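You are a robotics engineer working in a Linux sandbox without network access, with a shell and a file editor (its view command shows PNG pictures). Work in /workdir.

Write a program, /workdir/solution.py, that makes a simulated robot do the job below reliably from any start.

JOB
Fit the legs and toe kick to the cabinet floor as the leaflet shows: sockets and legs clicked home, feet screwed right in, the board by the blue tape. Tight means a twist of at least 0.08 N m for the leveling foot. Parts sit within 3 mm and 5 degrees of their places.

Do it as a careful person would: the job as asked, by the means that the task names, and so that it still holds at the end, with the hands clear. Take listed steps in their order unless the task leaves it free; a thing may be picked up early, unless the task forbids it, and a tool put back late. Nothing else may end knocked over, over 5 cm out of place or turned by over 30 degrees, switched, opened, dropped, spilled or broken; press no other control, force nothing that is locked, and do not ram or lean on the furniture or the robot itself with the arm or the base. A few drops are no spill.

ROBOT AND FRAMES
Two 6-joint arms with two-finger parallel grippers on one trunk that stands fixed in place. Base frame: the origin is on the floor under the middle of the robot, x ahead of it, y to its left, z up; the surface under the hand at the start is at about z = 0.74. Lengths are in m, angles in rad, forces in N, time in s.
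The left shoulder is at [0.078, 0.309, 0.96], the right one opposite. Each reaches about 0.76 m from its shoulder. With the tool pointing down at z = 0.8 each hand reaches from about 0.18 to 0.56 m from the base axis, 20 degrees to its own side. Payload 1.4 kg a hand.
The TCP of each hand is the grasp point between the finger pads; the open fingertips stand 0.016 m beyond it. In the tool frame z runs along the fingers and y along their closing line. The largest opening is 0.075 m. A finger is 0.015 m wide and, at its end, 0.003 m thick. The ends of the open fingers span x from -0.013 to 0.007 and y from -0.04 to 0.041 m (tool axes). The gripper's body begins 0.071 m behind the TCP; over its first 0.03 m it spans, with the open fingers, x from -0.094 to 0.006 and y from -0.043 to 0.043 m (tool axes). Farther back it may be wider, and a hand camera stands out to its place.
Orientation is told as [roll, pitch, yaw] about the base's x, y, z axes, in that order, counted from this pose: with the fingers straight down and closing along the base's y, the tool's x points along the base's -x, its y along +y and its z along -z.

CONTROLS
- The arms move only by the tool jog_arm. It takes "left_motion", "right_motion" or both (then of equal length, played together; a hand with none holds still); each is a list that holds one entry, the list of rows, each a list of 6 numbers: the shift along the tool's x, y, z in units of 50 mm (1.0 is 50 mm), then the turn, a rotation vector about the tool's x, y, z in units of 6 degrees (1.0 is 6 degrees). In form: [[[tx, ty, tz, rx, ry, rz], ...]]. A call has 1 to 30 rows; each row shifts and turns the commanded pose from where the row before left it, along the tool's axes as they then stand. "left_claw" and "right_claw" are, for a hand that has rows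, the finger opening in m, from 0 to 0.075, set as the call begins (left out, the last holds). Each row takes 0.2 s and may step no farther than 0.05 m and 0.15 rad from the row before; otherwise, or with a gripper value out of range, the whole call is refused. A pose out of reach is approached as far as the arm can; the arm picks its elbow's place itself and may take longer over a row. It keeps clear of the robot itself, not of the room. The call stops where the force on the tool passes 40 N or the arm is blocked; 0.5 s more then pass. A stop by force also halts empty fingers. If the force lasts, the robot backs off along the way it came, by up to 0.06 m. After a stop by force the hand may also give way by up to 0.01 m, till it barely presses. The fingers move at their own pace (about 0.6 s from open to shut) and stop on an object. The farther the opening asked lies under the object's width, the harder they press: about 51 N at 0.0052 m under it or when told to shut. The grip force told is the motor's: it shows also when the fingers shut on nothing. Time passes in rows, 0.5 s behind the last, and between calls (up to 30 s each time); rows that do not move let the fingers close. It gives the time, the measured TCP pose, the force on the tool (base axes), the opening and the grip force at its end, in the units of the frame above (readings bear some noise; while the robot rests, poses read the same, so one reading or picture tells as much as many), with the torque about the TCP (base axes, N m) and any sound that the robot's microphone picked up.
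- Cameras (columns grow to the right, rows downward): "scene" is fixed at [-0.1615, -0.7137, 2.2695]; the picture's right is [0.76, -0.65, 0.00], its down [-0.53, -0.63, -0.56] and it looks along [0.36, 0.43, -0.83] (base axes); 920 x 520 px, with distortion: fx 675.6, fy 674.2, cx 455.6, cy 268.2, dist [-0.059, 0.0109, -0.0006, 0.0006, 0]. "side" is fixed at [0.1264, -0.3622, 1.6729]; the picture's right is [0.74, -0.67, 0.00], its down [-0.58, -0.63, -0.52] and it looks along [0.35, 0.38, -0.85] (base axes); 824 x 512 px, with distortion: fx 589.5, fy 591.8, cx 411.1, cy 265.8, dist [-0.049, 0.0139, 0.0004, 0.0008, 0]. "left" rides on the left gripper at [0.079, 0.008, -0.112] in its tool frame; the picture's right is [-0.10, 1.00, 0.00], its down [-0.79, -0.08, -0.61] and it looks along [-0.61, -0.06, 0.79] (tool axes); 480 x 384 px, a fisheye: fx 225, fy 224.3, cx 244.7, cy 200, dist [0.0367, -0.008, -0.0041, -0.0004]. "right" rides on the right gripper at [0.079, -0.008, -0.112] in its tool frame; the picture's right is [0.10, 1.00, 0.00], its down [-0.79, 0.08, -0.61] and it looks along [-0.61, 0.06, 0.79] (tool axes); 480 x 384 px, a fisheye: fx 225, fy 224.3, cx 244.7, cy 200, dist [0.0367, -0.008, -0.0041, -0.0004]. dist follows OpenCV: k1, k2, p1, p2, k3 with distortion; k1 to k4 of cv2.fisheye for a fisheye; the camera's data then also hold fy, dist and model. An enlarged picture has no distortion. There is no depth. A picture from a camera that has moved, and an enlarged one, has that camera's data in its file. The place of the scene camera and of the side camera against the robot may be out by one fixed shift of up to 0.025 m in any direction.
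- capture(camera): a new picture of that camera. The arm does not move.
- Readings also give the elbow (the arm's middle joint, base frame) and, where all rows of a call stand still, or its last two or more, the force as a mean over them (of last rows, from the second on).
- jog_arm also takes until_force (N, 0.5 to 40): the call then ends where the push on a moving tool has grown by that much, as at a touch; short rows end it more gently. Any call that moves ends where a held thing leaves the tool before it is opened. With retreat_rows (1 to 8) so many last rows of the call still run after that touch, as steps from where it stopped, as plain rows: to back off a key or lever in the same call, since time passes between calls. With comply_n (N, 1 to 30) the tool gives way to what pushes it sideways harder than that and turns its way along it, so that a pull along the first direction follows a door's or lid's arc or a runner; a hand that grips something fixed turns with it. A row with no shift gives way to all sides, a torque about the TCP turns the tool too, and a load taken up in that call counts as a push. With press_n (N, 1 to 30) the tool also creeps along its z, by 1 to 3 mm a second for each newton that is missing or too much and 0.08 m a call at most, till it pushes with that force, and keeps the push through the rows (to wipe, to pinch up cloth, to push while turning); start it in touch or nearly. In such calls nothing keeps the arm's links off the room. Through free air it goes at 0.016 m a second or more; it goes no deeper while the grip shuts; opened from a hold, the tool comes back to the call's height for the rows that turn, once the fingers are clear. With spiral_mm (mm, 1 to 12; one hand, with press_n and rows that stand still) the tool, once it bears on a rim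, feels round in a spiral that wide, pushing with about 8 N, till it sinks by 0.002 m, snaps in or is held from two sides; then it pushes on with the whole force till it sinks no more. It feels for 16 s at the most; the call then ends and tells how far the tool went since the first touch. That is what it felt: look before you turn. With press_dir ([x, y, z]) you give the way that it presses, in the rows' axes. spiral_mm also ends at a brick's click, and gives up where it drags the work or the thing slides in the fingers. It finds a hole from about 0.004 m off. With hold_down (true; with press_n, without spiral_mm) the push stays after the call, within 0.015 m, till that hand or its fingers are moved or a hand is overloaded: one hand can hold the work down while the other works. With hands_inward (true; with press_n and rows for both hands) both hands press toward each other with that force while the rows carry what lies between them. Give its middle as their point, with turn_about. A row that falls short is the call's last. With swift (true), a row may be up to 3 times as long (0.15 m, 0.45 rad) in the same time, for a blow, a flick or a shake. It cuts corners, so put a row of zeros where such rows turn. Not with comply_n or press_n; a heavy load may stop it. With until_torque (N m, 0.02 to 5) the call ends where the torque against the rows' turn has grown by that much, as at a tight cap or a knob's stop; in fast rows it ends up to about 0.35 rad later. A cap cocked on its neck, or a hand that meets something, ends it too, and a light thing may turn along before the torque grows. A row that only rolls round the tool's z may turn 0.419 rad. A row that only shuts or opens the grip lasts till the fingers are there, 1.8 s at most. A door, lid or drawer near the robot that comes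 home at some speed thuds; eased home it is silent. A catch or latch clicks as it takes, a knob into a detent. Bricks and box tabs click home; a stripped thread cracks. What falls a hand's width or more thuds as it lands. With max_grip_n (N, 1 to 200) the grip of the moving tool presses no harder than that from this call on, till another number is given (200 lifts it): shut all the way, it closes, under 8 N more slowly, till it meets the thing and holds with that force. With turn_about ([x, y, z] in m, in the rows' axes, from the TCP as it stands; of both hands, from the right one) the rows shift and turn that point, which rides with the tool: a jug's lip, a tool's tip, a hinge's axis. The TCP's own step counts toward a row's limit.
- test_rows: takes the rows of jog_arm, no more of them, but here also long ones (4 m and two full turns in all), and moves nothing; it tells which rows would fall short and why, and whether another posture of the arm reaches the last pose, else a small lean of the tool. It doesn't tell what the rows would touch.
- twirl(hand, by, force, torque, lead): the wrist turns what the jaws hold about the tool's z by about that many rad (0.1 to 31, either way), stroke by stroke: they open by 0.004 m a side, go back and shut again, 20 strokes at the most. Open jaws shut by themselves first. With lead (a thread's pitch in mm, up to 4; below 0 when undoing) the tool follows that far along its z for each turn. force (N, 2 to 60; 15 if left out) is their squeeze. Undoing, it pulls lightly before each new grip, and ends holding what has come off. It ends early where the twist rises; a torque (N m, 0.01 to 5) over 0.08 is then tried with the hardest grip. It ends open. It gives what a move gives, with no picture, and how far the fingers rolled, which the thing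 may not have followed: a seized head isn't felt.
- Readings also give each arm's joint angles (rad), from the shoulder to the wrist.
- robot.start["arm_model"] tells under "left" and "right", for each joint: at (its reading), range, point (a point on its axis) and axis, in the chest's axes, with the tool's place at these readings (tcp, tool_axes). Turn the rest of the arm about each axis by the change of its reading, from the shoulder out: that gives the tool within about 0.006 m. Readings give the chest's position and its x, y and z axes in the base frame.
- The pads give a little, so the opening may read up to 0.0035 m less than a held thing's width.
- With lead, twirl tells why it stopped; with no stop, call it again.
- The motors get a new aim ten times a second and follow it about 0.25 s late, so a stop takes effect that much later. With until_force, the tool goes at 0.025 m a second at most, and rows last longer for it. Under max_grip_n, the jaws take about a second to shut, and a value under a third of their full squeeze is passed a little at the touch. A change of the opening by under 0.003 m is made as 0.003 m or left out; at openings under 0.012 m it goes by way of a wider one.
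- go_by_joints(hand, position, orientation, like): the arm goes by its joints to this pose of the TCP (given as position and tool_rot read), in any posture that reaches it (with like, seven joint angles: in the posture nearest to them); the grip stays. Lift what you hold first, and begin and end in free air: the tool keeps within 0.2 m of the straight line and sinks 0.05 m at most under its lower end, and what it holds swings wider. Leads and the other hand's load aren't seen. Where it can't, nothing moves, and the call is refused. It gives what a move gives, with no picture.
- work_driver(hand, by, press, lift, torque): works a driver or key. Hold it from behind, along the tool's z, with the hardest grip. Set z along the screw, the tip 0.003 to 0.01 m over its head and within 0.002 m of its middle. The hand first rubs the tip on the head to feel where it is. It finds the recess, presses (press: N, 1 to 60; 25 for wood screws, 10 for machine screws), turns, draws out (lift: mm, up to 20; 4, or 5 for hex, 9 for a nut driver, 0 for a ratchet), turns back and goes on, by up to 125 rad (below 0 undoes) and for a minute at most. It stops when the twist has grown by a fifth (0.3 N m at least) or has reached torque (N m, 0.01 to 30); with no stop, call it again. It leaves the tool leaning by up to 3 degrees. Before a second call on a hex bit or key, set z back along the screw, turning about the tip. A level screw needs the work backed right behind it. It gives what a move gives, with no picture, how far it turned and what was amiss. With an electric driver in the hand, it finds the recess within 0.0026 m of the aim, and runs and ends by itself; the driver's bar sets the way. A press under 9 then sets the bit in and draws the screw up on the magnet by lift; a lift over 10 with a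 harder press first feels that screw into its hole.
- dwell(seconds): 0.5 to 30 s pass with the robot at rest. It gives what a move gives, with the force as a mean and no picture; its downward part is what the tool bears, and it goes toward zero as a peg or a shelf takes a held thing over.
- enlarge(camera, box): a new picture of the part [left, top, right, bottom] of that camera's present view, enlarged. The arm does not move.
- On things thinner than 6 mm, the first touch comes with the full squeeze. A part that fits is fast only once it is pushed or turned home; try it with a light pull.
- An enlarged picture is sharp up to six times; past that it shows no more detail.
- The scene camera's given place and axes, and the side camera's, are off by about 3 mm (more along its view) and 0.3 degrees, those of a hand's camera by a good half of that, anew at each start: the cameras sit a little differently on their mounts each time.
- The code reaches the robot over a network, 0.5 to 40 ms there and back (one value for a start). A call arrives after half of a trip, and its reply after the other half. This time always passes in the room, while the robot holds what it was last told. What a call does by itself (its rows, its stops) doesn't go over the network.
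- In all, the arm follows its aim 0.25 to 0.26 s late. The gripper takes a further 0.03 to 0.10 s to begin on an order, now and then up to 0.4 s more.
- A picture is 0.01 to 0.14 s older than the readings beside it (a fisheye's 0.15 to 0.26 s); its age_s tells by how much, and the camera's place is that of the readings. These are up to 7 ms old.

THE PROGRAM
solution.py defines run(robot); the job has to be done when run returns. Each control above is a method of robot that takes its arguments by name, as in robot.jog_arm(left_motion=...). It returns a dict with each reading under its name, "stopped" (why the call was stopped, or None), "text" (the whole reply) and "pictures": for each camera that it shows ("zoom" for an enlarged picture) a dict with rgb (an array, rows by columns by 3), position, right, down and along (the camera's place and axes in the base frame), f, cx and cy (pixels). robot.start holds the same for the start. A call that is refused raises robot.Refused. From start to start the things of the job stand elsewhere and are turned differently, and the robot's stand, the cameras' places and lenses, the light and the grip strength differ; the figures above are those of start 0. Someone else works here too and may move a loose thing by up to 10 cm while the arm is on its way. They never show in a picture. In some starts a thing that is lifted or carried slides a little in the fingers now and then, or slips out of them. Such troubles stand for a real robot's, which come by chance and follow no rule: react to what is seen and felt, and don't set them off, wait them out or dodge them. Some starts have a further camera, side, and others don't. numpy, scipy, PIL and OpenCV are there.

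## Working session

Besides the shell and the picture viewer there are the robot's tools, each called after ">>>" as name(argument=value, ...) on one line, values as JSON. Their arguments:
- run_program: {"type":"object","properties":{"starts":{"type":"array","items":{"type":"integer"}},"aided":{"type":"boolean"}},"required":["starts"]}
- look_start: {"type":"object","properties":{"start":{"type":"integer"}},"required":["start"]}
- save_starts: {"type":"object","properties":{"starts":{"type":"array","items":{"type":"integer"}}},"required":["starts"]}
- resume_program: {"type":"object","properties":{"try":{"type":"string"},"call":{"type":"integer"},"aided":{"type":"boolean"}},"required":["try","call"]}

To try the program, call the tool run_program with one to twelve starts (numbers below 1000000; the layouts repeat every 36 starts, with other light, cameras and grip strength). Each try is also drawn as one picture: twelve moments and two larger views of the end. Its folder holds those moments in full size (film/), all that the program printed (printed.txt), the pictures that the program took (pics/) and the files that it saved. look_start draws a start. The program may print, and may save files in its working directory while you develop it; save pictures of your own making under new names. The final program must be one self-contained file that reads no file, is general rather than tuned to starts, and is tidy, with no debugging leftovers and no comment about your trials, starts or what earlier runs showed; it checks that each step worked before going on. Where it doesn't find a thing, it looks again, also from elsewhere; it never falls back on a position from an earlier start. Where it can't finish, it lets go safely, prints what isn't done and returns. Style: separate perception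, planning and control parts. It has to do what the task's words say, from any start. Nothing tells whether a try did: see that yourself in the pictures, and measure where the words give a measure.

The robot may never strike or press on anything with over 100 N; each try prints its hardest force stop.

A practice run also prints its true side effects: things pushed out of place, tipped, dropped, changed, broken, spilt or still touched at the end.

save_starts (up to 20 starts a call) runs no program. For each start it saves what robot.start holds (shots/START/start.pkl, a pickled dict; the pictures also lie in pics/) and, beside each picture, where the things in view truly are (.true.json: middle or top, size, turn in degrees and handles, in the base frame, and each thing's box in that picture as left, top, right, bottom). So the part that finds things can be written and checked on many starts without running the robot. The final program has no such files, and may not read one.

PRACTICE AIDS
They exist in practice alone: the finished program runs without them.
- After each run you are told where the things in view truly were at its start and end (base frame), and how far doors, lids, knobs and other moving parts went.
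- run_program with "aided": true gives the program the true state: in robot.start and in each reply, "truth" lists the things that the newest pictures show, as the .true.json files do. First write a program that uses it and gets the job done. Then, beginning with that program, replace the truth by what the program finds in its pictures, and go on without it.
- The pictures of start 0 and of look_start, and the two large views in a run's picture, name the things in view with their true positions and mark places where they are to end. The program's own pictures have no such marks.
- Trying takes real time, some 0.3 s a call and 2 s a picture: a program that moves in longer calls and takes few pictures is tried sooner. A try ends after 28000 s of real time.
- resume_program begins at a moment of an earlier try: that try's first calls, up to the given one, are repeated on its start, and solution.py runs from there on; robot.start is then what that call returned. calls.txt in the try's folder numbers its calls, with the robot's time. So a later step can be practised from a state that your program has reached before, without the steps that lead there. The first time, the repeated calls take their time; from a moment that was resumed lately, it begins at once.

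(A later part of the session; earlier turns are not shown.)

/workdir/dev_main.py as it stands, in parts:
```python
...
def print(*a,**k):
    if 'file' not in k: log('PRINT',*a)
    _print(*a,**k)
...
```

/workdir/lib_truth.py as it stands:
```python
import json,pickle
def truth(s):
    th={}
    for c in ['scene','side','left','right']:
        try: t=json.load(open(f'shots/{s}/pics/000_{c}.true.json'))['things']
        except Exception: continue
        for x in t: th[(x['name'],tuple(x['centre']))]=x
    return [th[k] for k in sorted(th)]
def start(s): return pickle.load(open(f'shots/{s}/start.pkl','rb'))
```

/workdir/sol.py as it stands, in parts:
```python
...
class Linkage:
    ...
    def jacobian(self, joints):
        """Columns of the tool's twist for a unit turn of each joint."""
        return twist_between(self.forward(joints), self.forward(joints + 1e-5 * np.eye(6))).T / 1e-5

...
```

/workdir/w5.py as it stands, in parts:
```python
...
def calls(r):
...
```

```bash
cd /workdir; cat dev_head.py dev_main.py dev_1.py dv.sh lg.sh x1.py w5.py w3.py w0.py ed.py; ls runs; ls runs/027_start0 2>/dev/null | head -20
```

```text
# ---------------------------------------------------------------- dev
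import pickle,time,sys,traceback
np.set_printoptions(precision=4,suppress=True,linewidth=200)
class Spy:
    def __init__(s,robot):
        s.r=robot;s.start=robot.start;s.Refused=robot.Refused;s.n=0;s.truth=robot.start.get('truth');s.clock=robot.start.get('clock',0);s.pic=None;s.npic=0;s.last=None
    def __getattr__(s,name):
        f=getattr(s.r,name)
        def g(**k):
            r=f(**k);s.n+=1;s.clock=r.get('clock',s.clock);s.last=r
            if r.get('pictures'): s.pic=list(r['pictures'].values())[0];s.truth=r.get('truth');s.npic+=1
            return r
        return g
def packed(p):
    q=dict(p);q['rgb']=cv2.imencode('.jpg',np.asarray(p['rgb'],np.uint8),[cv2.IMWRITE_JPEG_QUALITY,97,cv2.IMWRITE_JPEG_SAMPLING_FACTOR,cv2.IMWRITE_JPEG_SAMPLING_FACTOR_444])[1];return q
def guarded(f):
    def g(robot):
        try: f(robot)
        except Exception as e:
            tb=traceback.extract_tb(e.__traceback__);print('CRASH',repr(e),[(t.name,t.lineno) for t in tb[-4:]])
    return g

import io,functools,os
LOG=open('log.txt','w');G={}
def log(*a):
    s=G.get('spy');print('%4d %6.1f'%((s.n,s.clock) if s else (0,0)),*a,file=LOG,flush=True)
def mm(v): return '['+' '.join('%.1f'%x for x in np.ravel(v)/MM)+']'
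def dg(v): return '['+' '.join('%.1f'%x for x in np.ravel(v)/DEG)+']'
def tw(a,b): t=twist_between(a,b);return mm(t[:3])+dg(t[3:])
def brief(x):
    if isinstance(x,Arm): return x.side
    if isinstance(x,Shape): return x.name
    if isinstance(x,Thing): return '%s@%s/%.0f'%(x.shape.name,mm(x.middle),lean_of(x.pose)/DEG)
    if isinstance(x,Move): return '%s %s c%.1f lean%.0f al%.0f %s'%(x.arm.side,brief(x.thing),x.cost,np.arccos(-(x.thing.pose@x.grasp)[2,2].clip(-1,1))/DEG,np.arccos(-x.grasp[2,2].clip(-1,1))/DEG,'final' if x.final else 'stage'+mm(place_of(x.goal)))
    if isinstance(x,(str,int,bool)): return str(x)
    if isinstance(x,float): return '%.4f'%x
    return ''
def trace(cls,name,after=None,before=True):
    f=getattr(cls,name)
    @functools.wraps(f)
    def g(self,*a,**k):
        if before: log(name,*[b for b in map(brief,a) if b])
        r=f(self,*a,**k)
        if after:
            t=after(self,r,*a)
            if t: log('   ',name,'>',t)
        return r
    setattr(cls,name,g)
SHAPES={s.name:s for s in (CLIP_RING,CLIP_CHANNEL,PANEL,SOCKET,LEG,FOOT,CLIP,BOARD,LEAFLET,RACK,ROBOT_BEAM,HAND,LINK)}
class Pk(pickle.Pickler):
    def persistent_id(s,o):
        if isinstance(o,Shape): return o.name
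        if isinstance(o,Spy): return 'spy'
        if isinstance(o,View) : return 'view'
class Up(pickle.Unpickler):
    def persistent_load(s,i): return G['spy'] if i=='spy' else None if i=='view' else SHAPES[i]
    def find_class(s,m,n): return globals()[n] if n in globals() and m.split('.')[0] not in('numpy','builtins') else super().find_class(m,n)
def state(job):
    return dict(world=job.world.__dict__,arms=[{**a.__dict__,'linkage':a.linkage.errors} for a in job.arms])
def flat(o):
    if isinstance(o,(Thing,Load)):
        if id(o) not in flat.seen: flat.seen[id(o)]=('OBJ',type(o).__name__,id(o),{k:flat(v) for k,v in o.__dict__.items()})
        return flat.seen[id(o)]
    if isinstance(o,Shape): return ('SHAPE',o.name)
    if isinstance(o,(Spy,View)): return None
    if isinstance(o,dict): return ('DICT',[(flat(k),flat(v)) for k,v in o.items()])
    if isinstance(o,list): return [flat(v) for v in o]
    if isinstance(o,tuple): return ('TUP',[flat(v) for v in o])
    return o
def unflat(o,seen):
    if isinstance(o,list): return [unflat(v,seen) for v in o]
    if not isinstance(o,tuple): return o
    if o[0]=='SHAPE': return SHAPES[o[1]]
    if o[0]=='DICT': return {unflat(k,seen):unflat(v,seen) for k,v in o[1]}
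    if o[0]=='TUP': return tuple(unflat(v,seen) for v in o[1])
    if o[2] not in seen: seen[o[2]]=globals()[o[1]](**{k:unflat(v,seen) for k,v in o[3].items()})
    return seen[o[2]]
STATES={};CALLS=[]
def checkpoint(job,tag=''):
    flat.seen={};STATES[G['spy'].n]=pickle.dumps(flat(state(job)));pickle.dump(STATES,open('states.pkl','wb'));log('CHECKPOINT',tag)
def restore(job,folder,n):
    st=unflat(pickle.loads(pickle.load(open(folder+'/states.pkl','rb'))[n]),{})
    job.world.__dict__.update(st['world'])
    for a,d in zip(job.arms,st['arms']):
        a.linkage.errors=d['linkage']
        for k in d:
            if k not in('robot','linkage','lens'): setattr(a,k,d[k])
_cap=Spy.__getattr__
def _spy(s,name):
    g=_cap(s,name)
    def h(**k):
        r=g(**k)
        if name in('capture','enlarge'): s.cam=k['camera']
        elif r.get('stopped') or r.get('heard'): log('      !',str(r.get('stopped'))[15:75],'|',r.get('heard'),[r.get(h+'_force') for h in('left','right') if h+'_motion' in k] if r.get('heard') else '')
        if name=='jog_arm' and 'job' in G:
            a=[a for a in G['job'].arms if a.side+'_motion' in k][0];CALLS.append((s.n,a.side,a.aim,k,{x:y for x,y in r.items() if x.startswith(a.side) or x in('stopped','heard')},sys._getframe(3).f_code.co_name))
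        return r
    return h
Spy.__getattr__=_spy
def pic(): return '#%d'%(G['spy'].npic+G.get('pic0',0))
VIEWS=[]
_locate=locate
def locate(view,shape,guess,cov,others=()):
    s=_locate(view,shape,guess,cov,others)
    if G.get('verbose'):
        log('      see',pic(),shape.name,'m%.2f d%.2f v%.2f'%(s.match,s.detail,s.in_view),tw(guess@shift(*shape.middle),s.pose@shift(*shape.middle)))
        VIEWS.append(dict(n=G['spy'].n,pic=G['spy'].npic+G.get('pic0',0),side='left' if view.linkage.sense<0 else 'right',errors=view.linkage.errors.copy(),mount=view.mount,width=[a.width for a in G['job'].arms if a.linkage is view.linkage][0],shape=shape.name,guess=guess.copy(),cov=cov,pose=s.pose.copy(),others=[(o.shape.name,o.pose.copy()) for o in others]))
    return s
_print=print
def print(*a,**k):
    if 'file' not in k: log('PRINT',*a)
    _print(*a,**k)
def tru(job,hole,names=('leveling foot','cabinet leg','leg socket','toe kick clip')):
    T=G['spy'].truth
    if not T: return ''
    T=T['things'] if isinstance(T,dict) else T
    f=[t for t in T if t['name']=='cabinet floor']
    if f: G['tp']=f[0]
    f=G.get('tp')
    if not f: return ''
    P=shift(*f['centre'][:2],PANEL_Z)@turn('z',f['yaw']*DEG);out=[]
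    for t in T:
        p=apply(inverse(P),np.array(t['centre']))/MM
        if hole is None:
            if t['name']=='toe kick board': out.append('board%s t%s y%.0f'%(mm(p*MM),t['tilt'],wrap((t['yaw']-f['yaw'])*DEG)/DEG))
        elif t['name'] in names and np.hypot(*(p[:2]-HOLES[hole]))<25:
            out.append('%s(%.0f %.0f %.0f t%s y%.0f)'%(t['name'].split()[-1],*(p[:2]-HOLES[hole]),p[2],t['tilt'],wrap((t['yaw']-f['yaw'])*DEG)/DEG))
    return ' T:'+' '.join(out)
def setup(robot):
    spy=G['spy']=Spy(robot);job=G['job']=Job(spy)
    for n in('take','set_down','rake','insert','screw','let_go','back_off','put_aside','take_board','insert_board','tighten_with_clip','straighten','lift_off'):
        if hasattr(Fitter,n): trace(Fitter,n)
    trace(Fitter,'stroke',lambda s,r,arm,hole,*a:'%.0f'%(s.world.turned[hole]/DEG),False)
    trace(Fitter,'centre',lambda s,r,arm,hole,*a:'h %.1f off%s'%(r/MM,mm(apply(inverse(s.world.home(FOOT,hole)),s.world.fitted[FOOT,hole].middle)[:2]))+tru(job,hole),False)
    trace(Fitter,'close_in',lambda s,r,arm,th,g,*a:tw(th.pose@g,arm.pose),False)
    trace(Scout,'gauge',lambda s,r,arm,hole,*a:tw(spun_like(r,arm.load.thing.pose) if arm.load.thing.shape.round else r,arm.load.thing.pose)+' rl%.1f'%(lean_of(r,s.world.panel.pose)/DEG)+tru(job,hole),False)
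    trace(Arm,'press',lambda s,r,*a:'F'+str((s.force-s.idle_force).round(0))+' z %.1f'%(s.pose[2,3]/MM),False)
    trace(Arm,'grip',lambda s,r,*a:'w %.1f'%(s.width/MM),False)
    trace(Arm,'grip_anew')
    trace(Arm,'feel_for_hole',lambda s,r,*a:'z %.1f'%(s.pose[2,3]/MM))
    for n in('find_missing','learn_ends','find_board','find_panel','check_panel'): trace(Scout,n,lambda s,r,*a:'',n!='learn_ends')
    f=Job.bring
    def bring(self,shape,hole,*a):
        checkpoint(self,'%s %s'%(shape.name,hole));return f(self,shape,hole,*a)
    Job.bring=bring
    trace(Scout,'height_of_load',lambda s,r,arm,hole:'%.1f'%(r/MM)+tru(job,hole),False)
    trace(Scout,'clip_turn',lambda s,r,w,hole:('None' if r is None else '%.1f'%(r/DEG))+' @%.0f'%(s.world.turned[hole]/DEG)+tru(job,hole,('toe kick clip','leveling foot')),False)
    trace(Scout,'post_watcher',lambda s,r,arm,p,*a:mm(apply(inverse(s.world.panel.pose),place_of(r.pose@r.mount))),False)
    trace(Scout,'gauge_board',lambda s,r,arm,w:tw(np.eye(4),inverse(r)@arm.load.thing.pose)+' F'+str(arm.force.round(0))+tru(job,None),False)
    f3=Job.fit_board
    def fit_board(self,*a): checkpoint(job,'board');return f3(self,*a)
    Job.fit_board=fit_board
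    f2=Fitter.screw
    def screw(self,*a): checkpoint(job,'screw');return f2(self,*a)
    Fitter.screw=screw
    return job
def finish(job):
    checkpoint(job,'end');pickle.dump(VIEWS,open('views.pkl','wb'));pickle.dump(CALLS,open('calls.pkl','wb'))
    _print('t %.0f n %d fitted %d'%(G['spy'].clock,G['spy'].n,len(job.world.fitted)))
@guarded
def run(robot):
    job=setup(robot)
    try:
        job.prepare(0)
        for t in job.world.loose: log(brief(t),t.ends_known)
        G['verbose']=1
        job.TRIES=4
        job.work()
    finally: finish(job)
#!/bin/bash
cd /workdir; ./mk.sh; cat sol.py dev_head.py dev_main.py $1 > solution.py; python -c "import solution"
#!/bin/bash
# lg.sh run from to [see]
f=$(ls -d /workdir/runs/$1*|head -1)/log.txt
if [ -z "$4" ]; then awk -v a=$2 -v b=$3 '$1>=a && $1<=b' $f | grep -v -e " see " -e "CHECKP" -e back_off; else awk -v a=$2 -v b=$3 '$1>=a && $1<=b' $f; fi | sed -E 's/^ *([0-9]+) +[0-9.]+ +/\1 /; s/the force on the tool changed.*\| None/force/; s/^([0-9]+) ! .*(force)/\1 !\2/; s/ +/ /g; s/F\[ /F[/' | sed -E "s/socket\(/s(/g; s/leg\(/l(/g; s/foot\(/f(/g; s/clip\(/c(/g; s/cabinet floor/panel/; s/height_of_load/hgt/" | cut -c1-150
from w5 import *
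import sys
C=calls(sys.argv[1])
for c in C:
    if int(sys.argv[2])<=c['n']<=int(sys.argv[3]):
        L=c['L'];P=lambda q:place_of(L.forward(q))*1e3;s=c['side'];r=c['rep']
        print(c['n'],c['fn'][:6],len(c['k'][s+'_motion'][0]),'Q',P(c['q']).round(1),'lag',(P(c['a1'])-P(c['q'])).round(1),(rotation_vector(L.forward(c['a1'])@inverse(L.forward(c['q'])))/DEG).round(1),'F',np.round(r.get(s+'_mean force') or r[s+'_force']),'T',r[s+'_wrist_torque'],'w%.1f'%(r[s+'_width']*1e3),'S' if r['stopped'] else '')
print(c['q'])
from w0 import *
import sys
def calls(r):
    out=[]
    for n,side,aim,k,rep,fn in pickle.load(open(rundir(r)+'/calls.pkl','rb')):
        L=Linkage(side);a=aim.copy()
        for row in k[side+'_motion'][0]:
            S=shift(*np.array(row[:3])*.05);S[:3,:3]=Rotation.from_rotvec(np.array(row[3:])*6*DEG).as_matrix();a=a@S
        out.append(dict(n=n,side=side,a0=L.backward(aim),a1=L.backward(a),q=L.backward(tool_pose(rep,side)),rep=rep,k=k,fn=fn,L=L))
    last={}
    for c in out: c['q0']=last.get(c['side'],c['q']);last[c['side']]=c['q']
    return out
if __name__=='__main__':
  import matplotlib;matplotlib.use('Agg');import matplotlib.pyplot as plt
  fig,ax=plt.subplots(2,6,figsize=(15,5.5))
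  for i,r in enumerate(('025_start0','025_start5')):
    C=[c for c in calls(r) if c['k'].get('until_force') in(8,10) and not c['rep']['stopped']]
    d=np.array([c['a1']-c['q0'] for c in C])*1e3;l=np.array([c['a1']-c['q'] for c in C])*1e3;reach=[c['q'][1] for c in C]
    for j in range(6): ax[i,j].scatter(d[:,j].clip(-50,50),l[:,j],c=reach,s=9);ax[i,j].grid();ax[i,j].set_ylim(-14,14)
  plt.tight_layout();plt.savefig('v/a.png',dpi=85)
from w0 import *
import importlib.util,sys
os.chdir('/tmp');sys.path.insert(0,'/workdir')
src=open('/workdir/sol.py').read()+open('/workdir/dev_head.py').read()+open('/workdir/dev_main.py').read()
D={'__name__':'dev'};import types;M=types.ModuleType('dev');sys.modules['dev']=M;exec(src,M.__dict__);globals().update({k:v for k,v in M.__dict__.items() if not k.startswith('__') and k!='print'});os.chdir('/workdir')
def load(r,n):
    st=unflat(pickle.loads(pickle.load(open(rundir(r)+'/states.pkl','rb'))[n]),{})
    W=World();W.__dict__.update(st['world']);arms=[]
    for d in st['arms']:
        a=Arm.__new__(Arm);a.__dict__.update(d);a.linkage=Linkage(a.side);a.linkage.errors=d['linkage'];arms.append(a)
    return W,arms,Planner(W,arms)
from u2 import *
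import os
SHAPES={s.name:s for s in (CLIP_RING,CLIP_CHANNEL,PANEL,SOCKET,LEG,FOOT,CLIP,BOARD,LEAFLET,RACK,ROBOT_BEAM,HAND,LINK)}
def rundir(r): return glob.glob('/workdir/runs/%s*'%r)[0]
def pics(r): return sorted([f for f in glob.glob(rundir(r)+'/pics/*.png') if not os.path.basename(f).startswith('000_')],key=lambda f:int(os.path.basename(f).split('_')[0]))
def views(r): return pickle.load(open(rundir(r)+'/views.pkl','rb'))
def remake(r,d):
    L=Linkage(d['side']);L.errors=d['errors'];v=View(loadpic(pics(r)[d['pic']-1]),L,d['mount'],d['width'])
    return v,SHAPES[d['shape']],[Thing(SHAPES[n],p) for n,p in d['others']]
def show(r,ks,n=3,name='a',size=400):
    V=views(r);ims=[]
    for k in ks:
        ds=[d for d in V if d['pic']==k]
        if ds:
            X=[(remake(r,d),d) for d in ds];v=X[0][0][0];im=draw(v,[(x[1],d['pose'],x[2]) for x,d in X],size/v.size[1])
        else: im=cv2.imread(pics(r)[k-1]);im=cv2.resize(im,None,fx=size/im.shape[0],fy=size/im.shape[0],interpolation=cv2.INTER_AREA)
        cv2.putText(im,str(k),(5,20),0,.7,(0,0,255),2);ims.append(im)
    sheet(ims,n,name)
if __name__=='__main__':
    import sys;show(sys.argv[1],eval(sys.argv[2]),*map(eval,sys.argv[3:4]),size=int(sys.argv[4]) if len(sys.argv)>4 else 400)
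import re
def sub(p,a,b,n=1):
    p='/workdir/src/'+p if '.' in p and not p.startswith('dev') else '/workdir/'+p
    s=open(p).read();assert s.count(a)>=1,('missing',a[:60]);assert n==0 or s.count(a)==n,('count',s.count(a),a[:60]);open(p,'w').write(s.replace(a,b))
def method(p,name,new):
    """replace a def (method or function) by new text"""
    p='/workdir/src/'+p;L=open(p).read().split('\n')
    idx=[i for i,l in enumerate(L) if re.match(r'\s*def %s\('%name,l)];assert len(idx)==1,(name,idx)
    i=idx[0];ind=len(L[i])-len(L[i].lstrip());j=i+1
    while j<len(L) and (not L[j].strip() or len(L[j])-len(L[j].lstrip())>ind): j+=1
    while not L[j-1].strip(): j-=1
    while L[i-1].strip().startswith('@'): i-=1
    if not new.strip(): j+=1
    L[i:j]=new.strip('\n').split('\n') if new.strip() else [];open(p,'w').write('\n'.join(L))
003_start9
004_start4
005_start0
006_start3
007_start4
008_start4
009_start25
010_start25
011_start25
012_start25
013_start25
014_start25
015_start25
016_start25
017_start25
018_start25
018_start3
018_start4
018_start9
019_start0
019_start7
020_start0
021_start0
021_start7
022_start0
022_start19
022_start23
022_start26
022_start28
022_start34
022_start5
022_start7
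023_start25
023_start3
024_start3
025_start0
025_start25
025_start3
025_start5
026_start0
026_start25
026_start4
026_start5
027_start0
027_start25
027_start4
027_start5
calls.pkl
calls.txt
film
film.png
log.txt
pics
printed.txt
solution.py
states.pkl
views.pkl
```

```bash
cd /workdir; grep -n "screw\|CHECKPOINT" runs/027_start0/log.txt | tail -8; grep -n "CHECKPOINT screw" runs/027_start*/log.txt; n=$(grep "CHECKPOINT screw" runs/027_start5/log.txt | head -1 | awk '{print $1}'); ./lg.sh 027_start5 $n 2000 | head -90
```

```text
696: 957 1255.5 PRINT Setback: the foot to be screwed in can't be made out.
701: 960 1265.4 CHECKPOINT screw
702: 960 1265.4 screw right tape-side
705: 964 1275.3 PRINT Setback: the foot to be screwed in can't be made out.
710: 968 1287.0 CHECKPOINT screw
711: 968 1287.0 screw right tape-side
714: 972 1296.9 PRINT Setback: the foot to be screwed in can't be made out.
715: 972 1296.9 CHECKPOINT end
runs/027_start0/log.txt:435: 605  867.5 CHECKPOINT screw
runs/027_start0/log.txt:692: 953 1245.8 CHECKPOINT screw
runs/027_start0/log.txt:701: 960 1265.4 CHECKPOINT screw
runs/027_start0/log.txt:710: 968 1287.0 CHECKPOINT screw
runs/027_start4/log.txt:355: 498  689.5 CHECKPOINT screw
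runs/027_start4/log.txt:521: 681  903.6 CHECKPOINT screw
runs/027_start4/log.txt:820:1054 1320.4 CHECKPOINT screw
runs/027_start4/log.txt:1005:1304 1600.4 CHECKPOINT screw
runs/027_start4/log.txt:1203:1578 1888.1 CHECKPOINT screw
runs/027_start5/log.txt:402: 513  687.8 CHECKPOINT screw
runs/027_start5/log.txt:745: 966 1188.6 CHECKPOINT screw
runs/027_start5/log.txt:988:1302 1536.9 CHECKPOINT screw
runs/027_start5/log.txt:1141:1518 1754.0 CHECKPOINT screw
513 screw right tape-side
522 close_in > [-0.2 0.3 -0.1][0.0 0.0 0.2]
524 centre > h 9.2 off[-0.8 2.0] T:c(-1 13 20 t1 y1) l(-1 2 46 t1 y168) s(-0 1 9 t1 y-48) f(-1 3 90 t1 y108)
525 grip > w 50.3
528 stroke > 105
539 centre > h 7.7 off[-0.6 2.4] T:c(-1 13 20 t1 y1) l(-0 2 46 t1 y168) s(-0 1 9 t1 y-48) f(-1 3 89 t1 y4)
540 grip > w 49.6
543 stroke > 210
548 centre > h 7.2 off[0.6 2.3] T:c(0 13 20 t1 y1) l(-0 2 46 t1 y168) s(-0 1 9 t1 y-48) f(-0 3 88 t1 y-101)
549 grip > w 50.7
552 stroke > 315
563 centre > h 7.1 off[1.8 1.3] T:c(0 13 20 t1 y1) l(1 2 46 t1 y167) s(-0 1 9 t1 y-48) f(1 3 87 t1 y155)
564 grip > w 49.6
567 stroke > 420
575 centre > h 6.3 off[2.3 1.3] T:c(0 13 20 t1 y1) l(1 2 46 t1 y167) s(-0 1 9 t1 y-48) f(2 3 86 t1 y51)
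576 grip > w 50.3
579 stroke > 525
584 centre > h 5.4 off[2.5 1.3] T:c(0 13 21 t2 y1) l(1 2 46 t2 y167) s(-0 1 9 t2 y-48) f(2 2 86 t2 y-53)
585 grip > w 50.0
588 stroke > 630
590 centre > h 4.8 off[2.8 1.8] T:c(0 13 21 t2 y0) l(1 2 46 t2 y167) s(-0 1 9 t2 y-48) f(2 3 85 t2 y-157)
591 grip > w 50.3
594 stroke > 735
599 centre > h 4.1 off[2.8 1.8] T:c(0 13 21 t2 y0) l(1 2 46 t2 y167) s(-0 2 9 t2 y-48) f(2 3 84 t2 y100)
600 grip > w 50.0
603 stroke > 840
608 centre > h 3.5 off[2.4 2.2] T:c(0 13 21 t2 y0) l(1 3 46 t2 y167) s(-0 2 9 t2 y-48) f(1 4 83 t2 y-5)
609 grip > w 50.3
612 stroke > 945
617 centre > h 2.5 off[2.6 2.4] T:c(0 13 21 t2 y0) l(1 3 46 t2 y167) s(-0 2 9 t2 y-49) f(2 4 82 t2 y-109)
618 grip > w 50.0
621 stroke > 1040
621 tighten_with_clip right right tape-side 1.8326
623 post_watcher > [-127.4 42.7 261.4]
625 clip_turn > 0.1 @1040 T:c(0 13 21 t2 y0) f(2 4 82 t2 y156)
627 centre > h 1.7 off[2.8 2.6] T:c(0 13 21 t2 y0) l(1 3 46 t2 y167) s(-0 2 9 t2 y-49) f(2 4 82 t2 y156)
628 grip > w 49.3
631 press > F[4. -1. 14.] z 850.5
633 clip_turn > 0.0 @1040 T:c(-1 13 21 t2 y0) f(-0 4 81 t2 y157)
636 clip_turn > -0.1 @1044 T:c(-1 13 21 t2 y0) f(-1 5 81 t2 y154)
639 clip_turn > -0.2 @1047 T:c(-1 13 21 t2 y0) f(-1 5 82 t3 y151)
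642 clip_turn > -0.1 @1051 T:c(-1 13 21 t3 y0) f(-1 5 82 t3 y148)
645 clip_turn > 0.0 @1054 T:c(-1 13 21 t3 y0) f(-1 5 82 t3 y144)
648 clip_turn > -0.0 @1058 T:c(-1 14 21 t3 y-1) f(-1 6 82 t3 y141)
651 clip_turn > 0.4 @1061 T:c(-1 14 21 t3 y0) f(-1 6 82 t3 y137)
654 clip_turn > 0.5 @1065 T:c(-1 14 21 t3 y-1) f(-2 6 82 t4 y134)
657 clip_turn > 0.6 @1068 T:c(-1 14 21 t4 y-1) f(-1 7 82 t4 y131)
660 clip_turn > None @1072 T:c(-1 14 21 t4 y-1) f(-1 7 82 t4 y127)
663 clip_turn > None @1112 T:c(3 14 21 t5 y-18) f(-1 9 82 t5 y89)
668 stroke > 1145
670 clip_turn > -52.0 @1145 T:c(9 10 22 t5 y-53) f(3 9 82 t5 y54)
678 centre > h 2.8 off[4.0 7.5] T:c(9 10 22 t5 y-53) l(2 6 47 t5 y114) s(1 3 11 t5 y-101) f(3 9 82 t5 y54)
679 grip > w 50.0
681 press > F[3. -0. 10.] z 849.3
683 clip_turn > -51.6 @1145 T:c(8 10 22 t5 y-52) f(1 9 82 t5 y55)
688 stroke > 1250
690 clip_turn > -148.8 @1250 T:c(6 -8 25 t1 y-148) f(1 2 85 t1 y-41)
698 centre > h 5.5 off[2.2 0.4] T:c(6 -8 25 t1 y-148) l(1 2 50 t1 y18) s(-0 1 14 t1 y163) f(1 2 85 t1 y-41)
699 grip > w 50.0
703 press > F[-0. -0. 12.] z 855.6
705 clip_turn > -147.4 @1250 T:c(3 -7 25 t5 y-148) f(-7 5 84 t5 y-41)
710 stroke > 1355
712 clip_turn > 108.2 @1355 T:c(-9 -0 23 t5 y108) f(4 8 83 t5 y-145)
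717 centre > h 2.9 off[4.4 6.3] T:c(-9 -0 23 t5 y108) l(2 5 48 t5 y-86) s(1 2 11 t5 y59) f(4 8 83 t5 y-145)
718 grip > w 50.0
721 press > F[-1. -2. 12.] z 852.2
723 clip_turn > 108.6 @1355 T:c(-10 1 23 t5 y108) f(2 9 82 t5 y-145)
726 clip_turn > None @1450 T:c(-3 16 23 t9 y15) f(2 15 83 t9 y123)
731 stroke > 1460
733 clip_turn > 5.3 @1460 T:c(-1 13 25 t2 y5) f(2 3 85 t2 y112)
741 centre > h 5.3 off[2.8 1.4] T:c(-1 13 25 t2 y5) l(1 2 50 t2 y172) s(-0 2 13 t2 y-43) f(2 3 85 t2 y112)
742 grip > w 50.0
744 press > F[-0. -1. 11.] z 858.3
746 clip_turn > None @1460 T:c(-3 13 24 t3 y5) f(-3 4 85 t3 y113)
749 clip_turn > None @1500 T:c(4 13 22 t5 y-33) f(-3 9 82 t5 y74)
752 clip_turn > None @1540 T:c(11 6 22 t5 y-73) f(1 8 82 t5 y34)
757 stroke > 1565
759 clip_turn > None @1565 T:c(12 1 22 t4 y-98) f(3 7 82 t4 y9)
771 centre > h 2.4 off[3.7 6.2] T:c(12 1 22 t4 y-98) l(2 5 47 t4 y69) s(1 2 11 t4 y-147) f(3 7 82 t4 y9)
772 grip > w 49.6
775 press > F[-2. -2. 12.] z 852.9
777 clip_turn > None @1565 T:c(10 1 22 t4 y-99) f(-2 8 82 t4 y9)
780 clip_turn > None @1605 T:c(6 -4 24 t7 y-135) f(-4 12 83 t7 y-28)
783 clip_turn > None @1645 T:c(1 -6 26 t9 y-176) f(0 15 83 t9 y-69)
788 stroke > 1670
790 clip_turn > 156.4 @1670 T:c(-4 -9 25 t2 y157) f(2 -0 85 t2 y-96)
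798 centre > h 5.3 off[2.8 -1.7] T:c(-4 -9 25 t2 y157) l(1 -0 50 t2 y-36) s(-0 1 14 t2 y108) f(2 -0 85 t2 y-96)
799 grip > w 50.0
803 press > F[-6. -3. 11.] z 856.7
805 clip_turn > 157.9 @1670 T:c(-7 -9 24 t4 y158) f(-7 2 84 t4 y-95)
```

View /workdir/start0/pics/000_side.png

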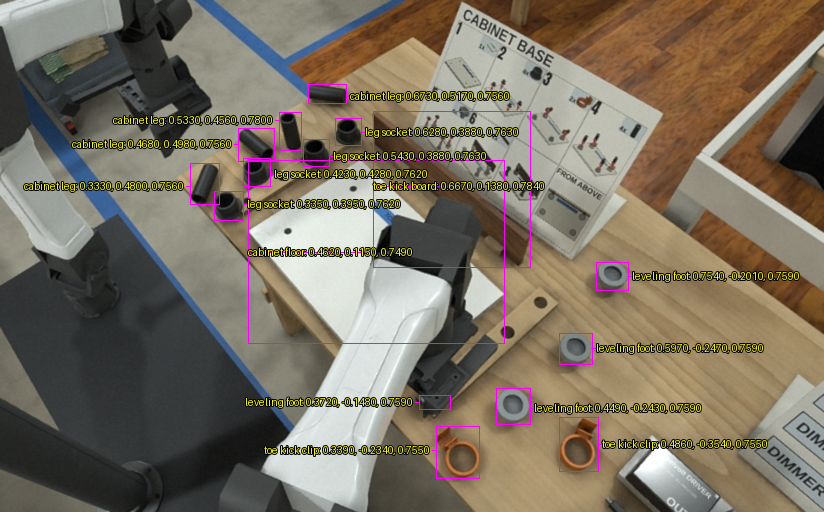

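```bash
cd /workdir; python x1.py 027_start5 600 700 | cut -c1-170
```

```text
600 grip 5 Q [542.6 -47.1 856.8] lag [ 0.1 -1.1 -0.2] [0.1 0.1 0.2] F [1. 1. 1.] T [-0.08, 0.03, -0.01] w50.0 
601 stroke 14 Q [542.4 -41.4 853.9] lag [-0.3 -1.8 -1.4] [-0.5  0.  -0.6] F [-6. -4.  0.] T [0.04, -0.09, 0.07] w50.0 
602 stroke 4 Q [542.1 -41.3 853.9] lag [-0.  -1.9 -1.4] [-0.5 -0.1 -0.7] F [1. 1. 0.] T [-0.02, 0.01, 0.02] w71.1 
603 stroke 16 Q [543.3 -47.6 857.4] lag [-0.6 -0.6 -0.8] [ 0.2 -0.1  0.3] F [-3. -1. -0.] T [-0.03, -0.01, -0.03] w71.1 
606 steer 6 Q [543.5 -47.4 856.7] lag [ 0.1 -0.1 -0.6] [ 0.1 -0.1  0.3] F [1. 0. 1.] T [-0.04, 0.02, 0.0] w71.1 
609 grip 5 Q [543.6 -46.9 854.8] lag [ 0.  -0.6  1.3] [ 0.2 -0.3  0.1] F [-2. -1. -0.] T [0.03, -0.08, -0.03] w50.3 
610 stroke 14 Q [541.2 -41.3 851.5] lag [ 1.5 -0.8  0.4] [-0.3 -0.5 -0.5] F [-6. -4.  0.] T [-0.01, -0.03, 0.07] w50.3 
611 stroke 4 Q [541.1 -41.2 851.9] lag [ 1.6 -0.9  0. ] [-0.4 -0.4 -0.6] F [ 0.  0. -0.] T [-0.03, 0.01, 0.01] w70.4 
612 stroke 16 Q [543.6 -46.9 856.9] lag [ 0.  -0.6 -0.8] [0.  0.2 0.2] F [-4. -1. -0.] T [-0.03, 0.0, -0.04] w70.4 
615 steer 6 Q [544.1 -47.1 856.1] lag [ 0.2 -0.7 -1.1] [ 0.2 -0.   0.2] F [-1. -0.  1.] T [-0.01, 0.06, 0.0] w70.4 
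618 grip 5 Q [544.2 -46.7 854.7] lag [ 0.1 -1.1  0.3] [ 0.2 -0.1  0.1] F [-1.  0.  0.] T [-0.04, -0.03, -0.02] w50.0 
619 stroke 12 Q [542.6 -42.  851.3] lag [ 0.4 -2.2 -0.7] [-0.3  0.1 -0.5] F [-4. -3.  1.] T [-0.03, 0.01, 0.04] w50.0 
620 stroke 4 Q [543.4 -43.3 851.5] lag [-0.4 -0.9 -0.9] [-0.3  0.1 -0.4] F [-1. -0.  0.] T [0.0, 0.0, 0.03] w71.1 
621 stroke 14 Q [544.8 -47.5 855.4] lag [-0.5 -0.3 -0.4] [ 0.2 -0.   0.1] F [-5. -1. -0.] T [-0.05, 0.0, -0.05] w71.1 
622 travel 23 Q [541.7 118.9 975.3] lag [-2.7 -1.8  3.2] [-0.6  0.2 -0.1] F [-4.  0. -2.] T [0.04, -0.06, 0.04] w75.1 
628 grip 5 Q [543.9 -46.9 854.3] lag [ 0.4 -0.9  0.7] [ 0.1 -0.2  0.1] F [ 0.  0. -0.] T [0.0, 0.01, 0.0] w49.3 
629 glide 6 Q [543.9 -47.3 852.6] lag [-2.4 -1.6 -5.8] [-0.6  0.5 -0. ] F [-4. -1.  6.] T [-0.11, -0.09, -0.03] w49.3 
630 glide 5 Q [543.6 -44.  851.5] lag [ -4.5  -5.8 -11.4] [-2.   1.4 -0.6] F [-4. -2. 10.] T [-0.07, -0.29, -0.02] w49.3 
631 glide 4 Q [543.4 -43.4 850.7] lag [ -5.4  -6.8 -13.4] [-2.4  1.7 -0.6] F [-1. -2. 14.] T [-0.16, -0.34, -0.05] w49.3 
634 stroke 1 Q [543.3 -43.  850.6] lag [ -5.3  -7.1 -13.7] [-2.9  1.7 -1.1] F [ 0. -2. 14.] T [-0.11, -0.15, 0.09] w49.3 
637 stroke 1 Q [543.5 -42.9 850.5] lag [ -5.5  -7.1 -14. ] [-2.7  1.7 -1.5] F [-1. -2. 15.] T [-0.05, -0.4, 0.09] w49.3 
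640 stroke 1 Q [543.7 -42.7 850.4] lag [ -5.7  -7.3 -14.2] [-2.7  1.7 -1.6] F [-1. -3. 15.] T [-0.04, -0.3, 0.07] w49.3 
643 stroke 1 Q [543.7 -42.5 850.1] lag [ -5.6  -7.4 -14.2] [-2.8  1.9 -1.3] F [-1. -3. 14.] T [-0.01, -0.3, 0.11] w49.3 
646 stroke 1 Q [543.4 -42.3 849.6] lag [ -5.3  -7.6 -14. ] [-2.6  1.9 -1.6] F [-3. -4. 14.] T [-0.03, -0.32, 0.08] w49.3 
649 stroke 1 Q [543.7 -42.5 849.5] lag [ -5.5  -7.3 -14.2] [-2.9  1.8 -1.5] F [-1. -2. 13.] T [-0.11, -0.13, 0.08] w49.3 
652 stroke 1 Q [543.8 -41.8 849.3] lag [ -5.5  -8.  -14.2] [-2.4  1.9 -1.5] F [-3. -2. 14.] T [-0.05, -0.3, 0.1] w49.3 
655 stroke 1 Q [544.6 -42.  849.3] lag [ -6.2  -7.7 -14.4] [-2.5  1.8 -1.6] F [-1. -1. 14.] T [-0.08, -0.15, 0.08] w49.3 
658 stroke 1 Q [544.7 -41.9 849. ] lag [ -6.2  -7.8 -14.3] [-2.5  2.  -1.4] F [-3. -2. 15.] T [-0.07, -0.31, 0.15] w49.3 
661 stroke 6 Q [547.9 -43.1 848.3] lag [ -7.7  -6.8 -14.1] [-1.1  2.5 -2.9] F [-6. -2. 13.] T [-0.16, -0.28, 0.37] w49.3 
664 stroke 5 Q [548.6 -45.3 849. ] lag [ -6.5  -5.3 -12.6] [-0.7  2.  -1.7] F [-6. -1. 12.] T [0.02, -0.07, 0.29] w49.3 
665 glide 4 Q [548.6 -44.7 851.4] lag [-0.5 -0.9 -2.8] [-0.   0.5 -0. ] F [3. 2. 5.] T [0.05, 0.1, -0.01] w49.3 
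666 glide 1 Q [548.6 -44.5 851.9] lag [-0.5 -0.5 -0.9] [ 0.2 -0.   0.1] F [1. 2. 3.] T [0.03, 0.05, 0.01] w49.3 
667 stroke 4 Q [548.3 -43.9 852.1] lag [-0.2 -1.1 -1.1] [ 0.2 -0.   0.1] F [-1. -1. -0.] T [0.01, 0.02, 0.0] w70.4 
668 stroke 16 Q [544.6 -47.5 855.8] lag [-0.3 -0.3 -0.8] [-0.  -0.1  0.1] F [-4. -1. -0.] T [0.0, 0.02, -0.01] w70.4 
673 steer 7 Q [550.  -49.2 857.9] lag [-0.1  0.  -1.9] [0.2 0.1 0. ] F [-0. -0.  1.] T [-0.01, 0.02, -0.04] w70.4 
676 steer 6 Q [551.2 -48.5 856.2] lag [-0.9  0.2 -1.7] [0.3 0.4 0. ] F [-1. -0.  1.] T [-0.03, 0.02, -0.02] w70.4 
679 grip 5 Q [550.7 -48.1 853.7] lag [-0.4 -0.2  0.8] [ 0.1 -0.1 -0.1] F [-2. -0. -0.] T [-0.01, -0.08, 0.04] w50.0 
680 glide 6 Q [549.9 -47.2 852.3] lag [-2.5 -1.8 -6.2] [-0.8  0.8 -0.1] F [-1. -0.  5.] T [-0.08, -0.11, -0.06] w50.0 
681 glide 6 Q [549.5 -43.9 850.3] lag [ -5.1  -5.8 -12.5] [-2.8  1.5 -0.4] F [ 2. -0. 11.] T [-0.09, -0.09, -0.06] w50.0 
684 stroke 14 Q [555.5 -42.8 846.8] lag [-7.2 -8.4 -9.6] [-1.9  2.1 -1.5] F [-5. -2.  7.] T [0.06, -0.22, 0.21] w50.0 
685 glide 4 Q [555.4 -42.2 848.3] lag [-0.8 -0.4 -3.2] [-0.1  0.4  0. ] F [2. 3. 6.] T [0.04, -0.1, 0.0] w50.0 
686 glide 1 Q [555.3 -41.9 848.8] lag [-0.8 -0.1 -2.2] [0.2 0.3 0.1] F [3. 4. 5.] T [-0.08, -0.1, 0.0] w50.0 
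687 stroke 4 Q [554.3 -43.3 845.7] lag [0.2 1.3 0.9] [0.2 0.  0.1] F [2. 2. 1.] T [-0.02, 0.04, -0.02] w71.1 
688 stroke 16 Q [550.8 -48.3 855.8] lag [-0.5 -0.  -1.3] [-0.1  0.2 -0.1] F [-2. -0.  1.] T [0.01, 0.02, -0.01] w71.1 
693 steer 7 Q [541.5 -46.8 855.9] lag [0.8 0.  1.3] [-0.  -0.2 -0.2] F [3. 0. 0.] T [0.02, -0.01, 0.02] w71.1 
696 steer 7 Q [541.2 -44.  859.1] lag [0.6 0.1 1.3] [ 0.  -0.2 -0.4] F [1. 0. 0.] T [-0.02, 0.02, 0.02] w71.1 
699 grip 5 Q [541.6 -44.2 860. ] lag [0.2 0.3 0.4] [-0.  -0.4 -0.1] F [-1. -0.  0.] T [0.0, 0.0, -0.01] w50.0 
700 glide 6 Q [541.6 -43.5 858.3] lag [-2.7 -1.6 -6.3] [-1.   0.6 -0.3] F [-1. -1.  7.] T [-0.17, 0.06, 0.01] w50.0 
[ 0.3853  0.9634  0.8162  1.0284  1.043  -0.8631]
```

```bash
cd /workdir; cat mock.py; head -c 1500 runs/027_start5/calls.txt; tail -5 runs/027_start5/printed.txt
```

```text
# kinematic mock: python mock.py "[layouts]" [verbose]
import sys,os,types,pickle,time
os.environ['OMP_NUM_THREADS']='1'
from lib_truth import truth
src=open('/workdir/sol.py').read()
M=types.ModuleType('m');sys.modules['m']=M;exec(compile(src,'sol.py','exec'),M.__dict__)
from m import *
np.set_printoptions(precision=3,suppress=True,linewidth=200)
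SH={'leg socket':SOCKET,'cabinet leg':LEG,'leveling foot':FOOT,'toe kick clip':CLIP,'toe kick board':BOARD}
START=pickle.load(open('/workdir/shots/0/start.pkl','rb'))
class Fake:
    Refused=KeyError
    def __init__(s):
        s.start=START;s.t=0;s.n=0;s.pics=0;s.arms={}
    def capture(s,camera): return {'pictures':START['pictures']}
    def jog_arm(s,**k):
        h='left' if 'left_motion' in k else 'right';a=s.arms[h];T=a.aim.copy();rows=k[h+'_motion'][0];assert len(rows)<=30
        for r in rows:
            assert np.linalg.norm(r[:3])<=1.0001 and np.linalg.norm(r[3:])*6*DEG<=.15
            S=shift(*np.array(r[:3])*.05);S[:3,:3]=Rotation.from_rotvec(np.array(r[3:])*6*DEG).as_matrix();T=T@S
        q=np.clip(a.linkage.backward(T),Linkage.LOW,Linkage.HIGH);T=a.linkage.forward(q);s.t+=.2*len(rows)+.5;s.n+=1
        return {h+'_position':T[:3,3],h+'_tool_rot':Rotation.from_matrix((T@FINGERS_DOWN)[:3,:3]).as_euler('xyz'),h+'_force':[0,0,0],h+'_width':k.get(h+'_claw',a.width),'stopped':None}
def view(s,point=None,radius=0):
    s.robot.pics+=1;v=types.SimpleNamespace(linkage=s.linkage,pose=s.linkage.camera_pose(s.joints,s.mount));v.eye=place_of(v.pose);return v
Arm.view=view
def press(s,*a,**k): s.clicks+=1
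Arm.press=press
_grip=Arm.grip
def grip(s,*a): _grip(s,*a);s.width=.04
Arm.grip=grip;Arm.holds=lambda s,w:s.width==.04
M.locate=lambda v,sh,g,c,o=():Sighting(g.copy(),doubt(.2,.1),1,1,1)
M.refine=lambda v,sh,p,g,c,o=():Sighting(g.copy(),doubt(.2,.1),1,1,1)
def ct(s,w,h): return wrap(2*DEG-max(0,s.world.turned[h]-1085*DEG))
Scout.clip_turn=ct
_h=Scout.height_of_fitted
def hf(s,arm,shape,hole,*a,**k):
    if shape is FOOT: s.world.fitted[shape,hole].pose=s.world.home(shape,hole)@shift(0,0,max(0,.009*(1-s.world.turned[hole]/(6*np.pi))))
    return _h(s,arm,shape,hole,*a,**k)
Scout.height_of_fitted=hf
LOST=[]
_lose=World.lose
def lose(s,t): LOST.append(t);_lose(s,t)
World.lose=lose
def fm(s,*a,**k):
    s.world.loose+=LOST;LOST.clear();s.world.last_seen=None
Scout.find_missing=fm;Scout.look_into=lambda *a:None
LINE=[]
def note(cls,name,f):
    g=getattr(cls,name)
    def h(s,*a,**k):
        LINE.append(f(s,*a));return g(s,*a,**k)
    setattr(cls,name,h)
ang=lambda T:np.arccos(-T[2,2].clip(-1,1))/DEG
note(Fitter,'take',lambda s,m:m.thing.shape.name[0].upper()+m.arm.side[0]+('%.0f'%ang(m.grasp) if m.final else '%.0f'%ang(m.thing.pose@m.grasp)+('_' if m.goal[2,2]<.5 else '^')))
note(Fitter,'rake',lambda s,t,a,tool,d:'RAKE-%s%s%.0f/%.0f'%(t.shape.name,a.side[0],ang(tool),np.linalg.norm(d)/MM))
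note(Fitter,'take_board',lambda s,m,g:'B%s x%.0f p%.0f sk%.0f ln%.0f'%(m.arm.side[0],m.grasp[0,3]/MM,ang(m.grasp),np.linalg.norm(rotation_vector(g@inverse(m.grasp)))/DEG,np.arccos(m.goal[2,2].clip(-1,1))/DEG))
_st=Planner.stroke
def st(s,f):
    a,g,sw=r=_st(s,f);LINE.append('(%s%.0f/%.0f)'%(a.side[0],ang(g),sw/DEG));return r
Planner.stroke=st
M.print=lambda *a:LINE.append('<<'+' '.join(map(str,a))+'>>')
def make(s,rng=None):
    r=Fake();job=Job(r);r.arms={a.side:a for a in job.arms};W=job.world;W.ground=TABLE_Z;T=truth(s)
    f=[t for t in T if t['name']=='cabinet floor'][0];W.panel=Thing(PANEL,shift(*f['centre'][:2],PANEL_Z)@turn('z',f['yaw']*DEG))
    for t in T:
        if t['name'] in SH:
            sh=SH[t['name']];tilt=min(sh.tilts,key=lambda a:abs(a-t['tilt']*DEG));W.loose.append(Thing(sh,sh.resting(np.array(t['centre']),TABLE_Z,tilt,t['yaw']*DEG)))
            if sh is BOARD: W.fixtures.append(Thing(LEAFLET,W.loose[-1].pose@shift({5:-.08,34:-.08,0:.047,7:.09}.get(s,0),.06,0)@LEAFLET_LEAN))
    rack=find_rack(W.panel,W.at_hand(SOCKET))
    if rack is not None: W.fixtures+=[Thing(RACK,rack),Thing(RACK,rack@shift(RACK_SPAN,0,0))]
    if rng is not None:
        for a in job.arms: a.linkage.errors=rng.normal(size=17)*Linkage.ERROR_SIZE*.8
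    return job
if __name__=='__main__':
  for s in eval(sys.argv[1]):
    t0=time.time();LINE.clear();job=make(s,np.random.default_rng(s+int(sys.argv[3])) if len(sys.argv)>3 else None);job.TRIES=3
    job.work()
    L=LINE if len(sys.argv)>2 and sys.argv[2]=='1' else [x for x in LINE if x[0] in'<B' or 'RAKE' in x]
    print(s,'fit',len(job.world.fitted),'n%d t%.0f'%(job.robot.n,job.robot.t),*L,'%.0fs'%(time.time()-t0),flush=True)
1 0.1 s capture
2 0.1 s capture
3 3.4 s jog_arm
4 6.1 s jog_arm
5 6.1 s capture
6 8.3 s jog_arm
7 8.3 s capture
8 11.8 s jog_arm
9 11.8 s capture
10 16.8 s jog_arm
11 16.8 s capture
12 20.1 s jog_arm
13 20.1 s capture
14 23.1 s jog_arm
15 23.1 s capture
16 27.2 s jog_arm
17 27.2 s capture
18 29.7 s jog_arm
19 29.7 s capture
20 31.8 s jog_arm
21 31.8 s capture
22 35.0 s jog_arm
23 39.9 s jog_arm
24 39.9 s capture
25 43.6 s jog_arm
26 43.6 s capture
27 49.0 s jog_arm
28 49.0 s capture
29 52.6 s jog_arm
30 52.6 s capture
31 56.3 s jog_arm
32 56.3 s capture
33 61.8 s jog_arm
34 61.8 s capture
35 64.8 s jog_arm
36 64.8 s capture
37 67.3 s jog_arm
38 67.3 s capture
39 72.2 s jog_arm
40 76.7 s jog_arm
41 76.7 s capture
42 78.7 s jog_arm
43 78.7 s capture
44 82.0 s jog_arm
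45 82.0 s capture
46 82.0 s enlarge
47 82.5 s enlarge
48 83.0 s enlarge
49 83.6 s enlarge
50 84.1 s enlarge
51 84.6 s enlarge
52 85.2 s enlarge
53 85.6 s enlarge
54 86.2 s enlarge
55 86.7 s enlarge
56 87.2 s enlarge
57 87.7 s enlarge
58 90.5 s jog_arm
59 90.5 s capture
60 94.3 s jog_arm
61 97.6 s jog_arm
62 97.6 s capture
63 97.6 s enlarge
64 97.8 s enlarge
65 98.0 s enlarge
66 98.3 s enlarge
67 98.5 s enlarge
68 98.7 s enlarge
69 98.9 s enlarge
70 99.1 s enlarge
71 99.3 s enlarge
72 99.5 s enlarge
73 99.7 s enlarge
74 100.2 s enlarge
75 100.5 s enlarge
76 103.2 s jog_arm
77 103.2 s capture
78 103.3 s enlarge
79 103.5 s enlarge
80 108.3 s jog_arm
81 110.8 s jog_arm
82 110.8 s capture
83 110.8 s enlarge
84 111.3 s eSetback: the clip does not come round to its place.
Setback: the clip does not come round to its place.
Setback: the foot to be screwed in can't be made out.
Setback: the foot to be screwed in can't be made out.
t 1764 n 1522 fitted 11
```

```bash
cd /workdir; cat > y1.py <<'E'
from w5 import *
R=[]
for r in ('027_start0','027_start4','027_start5','027_start25'):
    for c in calls(r):
        rep=c['rep'];s=c['side']
        if rep['stopped'] or not rep.get(s+'_mean force'): continue
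        J=c['L'].jacobian(c['q']);w=np.r_[rep[s+'_force'],rep[s+'_wrist_torque']]
        R.append(np.r_[c['a1']-c['q'],-J.T@w,np.linalg.norm(w[:3])])
R=np.array(R);print(len(R))
for lo,hi in((0,6),(8,50)):
  S=R[(R[:,12]>lo)&(R[:,12]<hi)];print(len(S))
  for j in range(6):
    x,y=S[:,j],S[:,6+j];A=np.c_[x,np.ones(len(x))];k=np.linalg.lstsq(A,y,rcond=None)[0];print(j,k.round(2),'res',np.std(y-A@k).round(2),'sdx mrad',(x.std()*1e3).round(1),'sdy',y.std().round(2))
E
OMP_NUM_THREADS=1 python y1.py
```

```text
1803
1342
0 [ 1.6  -0.02] res 0.3 sdx mrad 3.7 sdy 0.3
1 [6.16 0.12] res 0.53 sdx mrad 14.7 sdy 0.53
2 [-1.91  0.06] res 0.61 sdx mrad 26.0 sdy 0.61
3 [ 2.74 -0.02] res 0.47 sdx mrad 18.0 sdy 0.47
4 [1.97 0.01] res 0.12 sdx mrad 6.3 sdy 0.12
5 [ 2.01 -0.  ] res 0.07 sdx mrad 6.5 sdy 0.07
385
0 [143.31  -0.07] res 0.76 sdx mrad 4.2 sdy 0.97
1 [38.27  4.34] res 1.77 sdx mrad 14.8 sdy 1.86
2 [1.71 2.47] res 1.17 sdx mrad 26.4 sdy 1.17
3 [14.24 -0.14] res 0.48 sdx mrad 53.0 sdy 0.9
4 [14.24  0.04] res 0.31 sdx mrad 45.1 sdy 0.71
5 [10.2  0. ] res 0.1 sdx mrad 15.9 sdy 0.19
```

```bash
cd /workdir; cat > y1.py <<'E'
from w5 import *
for r,lo,hi in (('027_start5',629,660),('027_start5',679,682),('027_start4',560,600)):
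    for c in calls(r):
        rep=c['rep'];s=c['side']
        if not lo<=c['n']<=hi or c['fn'] not in('glide','grip'): continue
        J=c['L'].jacobian(c['q']);w=np.r_[rep[s+'_force'],rep[s+'_wrist_torque']]
        print(c['n'],c['fn'],((c['a1']-c['q'])*1e3).round(1),(-J.T@w).round(2))
R=[]
for r in ('027_start0','027_start4','027_start5','027_start25'):
    for c in calls(r):
        rep=c['rep'];s=c['side']
        if rep['stopped'] or c['fn']!='glide': continue
        J=c['L'].jacobian(c['q']);w=np.r_[rep[s+'_force'],rep[s+'_wrist_torque']]
        if np.abs(c['a1']-c['q']).max()<.06 and np.linalg.norm(w[:3])>8: R.append(np.r_[c['a1']-c['q'],-J.T@w])
R=np.array(R);print(len(R))
for j in range(6):
    x,y=R[:,j],R[:,6+j];A=np.c_[x,np.ones(len(x))];k=np.linalg.lstsq(A,y,rcond=None)[0];print(j,k.round(2),'inv',1/np.linalg.lstsq(np.c_[y,np.ones(len(y))],x,rcond=None)[0][0],'res',np.std(y-A@k).round(2),'sdx mrad',(x.std()*1e3).round(1),'sdy',y.std().round(2))
E
OMP_NUM_THREADS=1 python y1.py
```

```text
629 glide [ 0.6  2.4 14.7 -3.9  6.2 -1.5] [-0.03  2.99  1.05 -0.51  0.27 -0.12]
630 glide [ 0.2 10.7 13.2  9.4 25.3  3.1] [-0.37  4.73  1.72 -0.66  0.56 -0.1 ]
631 glide [ 0.6 15.1 10.7 15.  30.5  2.6] [0.58 7.65 4.29 0.71 0.48 0.11]
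679 grip [ -0.4 -13.3  23.7 -14.2  -0.4   2.3] [-0.37 -0.42 -0.52 -0.43  0.03 -0.  ]
680 glide [0.9 8.  4.2 5.5 8.9 1.2] [ 0.18  2.22  1.07 -0.03  0.13 -0.04]
681 glide [ 3.7 20.1 -4.8 25.8 37.5  1.2] [0.81 5.81 3.41 0.75 0.42 0.02]
568 grip [ 4.3  4.2 -3.  -4.4  4.9  6.2] [-0.41 -0.43 -1.   -0.83  0.15  0.18]
580 grip [  3.3  11.8 -16.2   7.1   4.    1.1] [ 0.09  1.59  1.46  0.62  0.02 -0.09]
599 grip [ 4.1  2.5  3.6 -8.6  2.3  0.8] [-0.02  0.99  0.75  0.22  0.04 -0.04]
600 glide [ 2.6 10.7  8.8 -8.7  0.5  1.2] [ 0.13  4.41  3.01  0.62  0.03 -0.09]
314
0 [90.8   0.05] inv 500.84421051138867 res 0.59 sdx mrad 3.0 sdy 0.65
1 [74.85  3.54] inv 550.9615131449898 res 1.53 sdx mrad 8.1 sdy 1.65
2 [5.56 2.34] inv 1939.670644444692 res 1.29 sdx mrad 12.5 sdy 1.29
3 [18.18 -0.1 ] inv 41.88190645367503 res 0.47 sdx mrad 22.8 sdy 0.63
4 [17.   -0.01] inv 29.95492643501659 res 0.3 sdx mrad 20.1 sdy 0.45
5 [ 9.23 -0.  ] inv 23.36783841530486 res 0.1 sdx mrad 8.8 sdy 0.13
```

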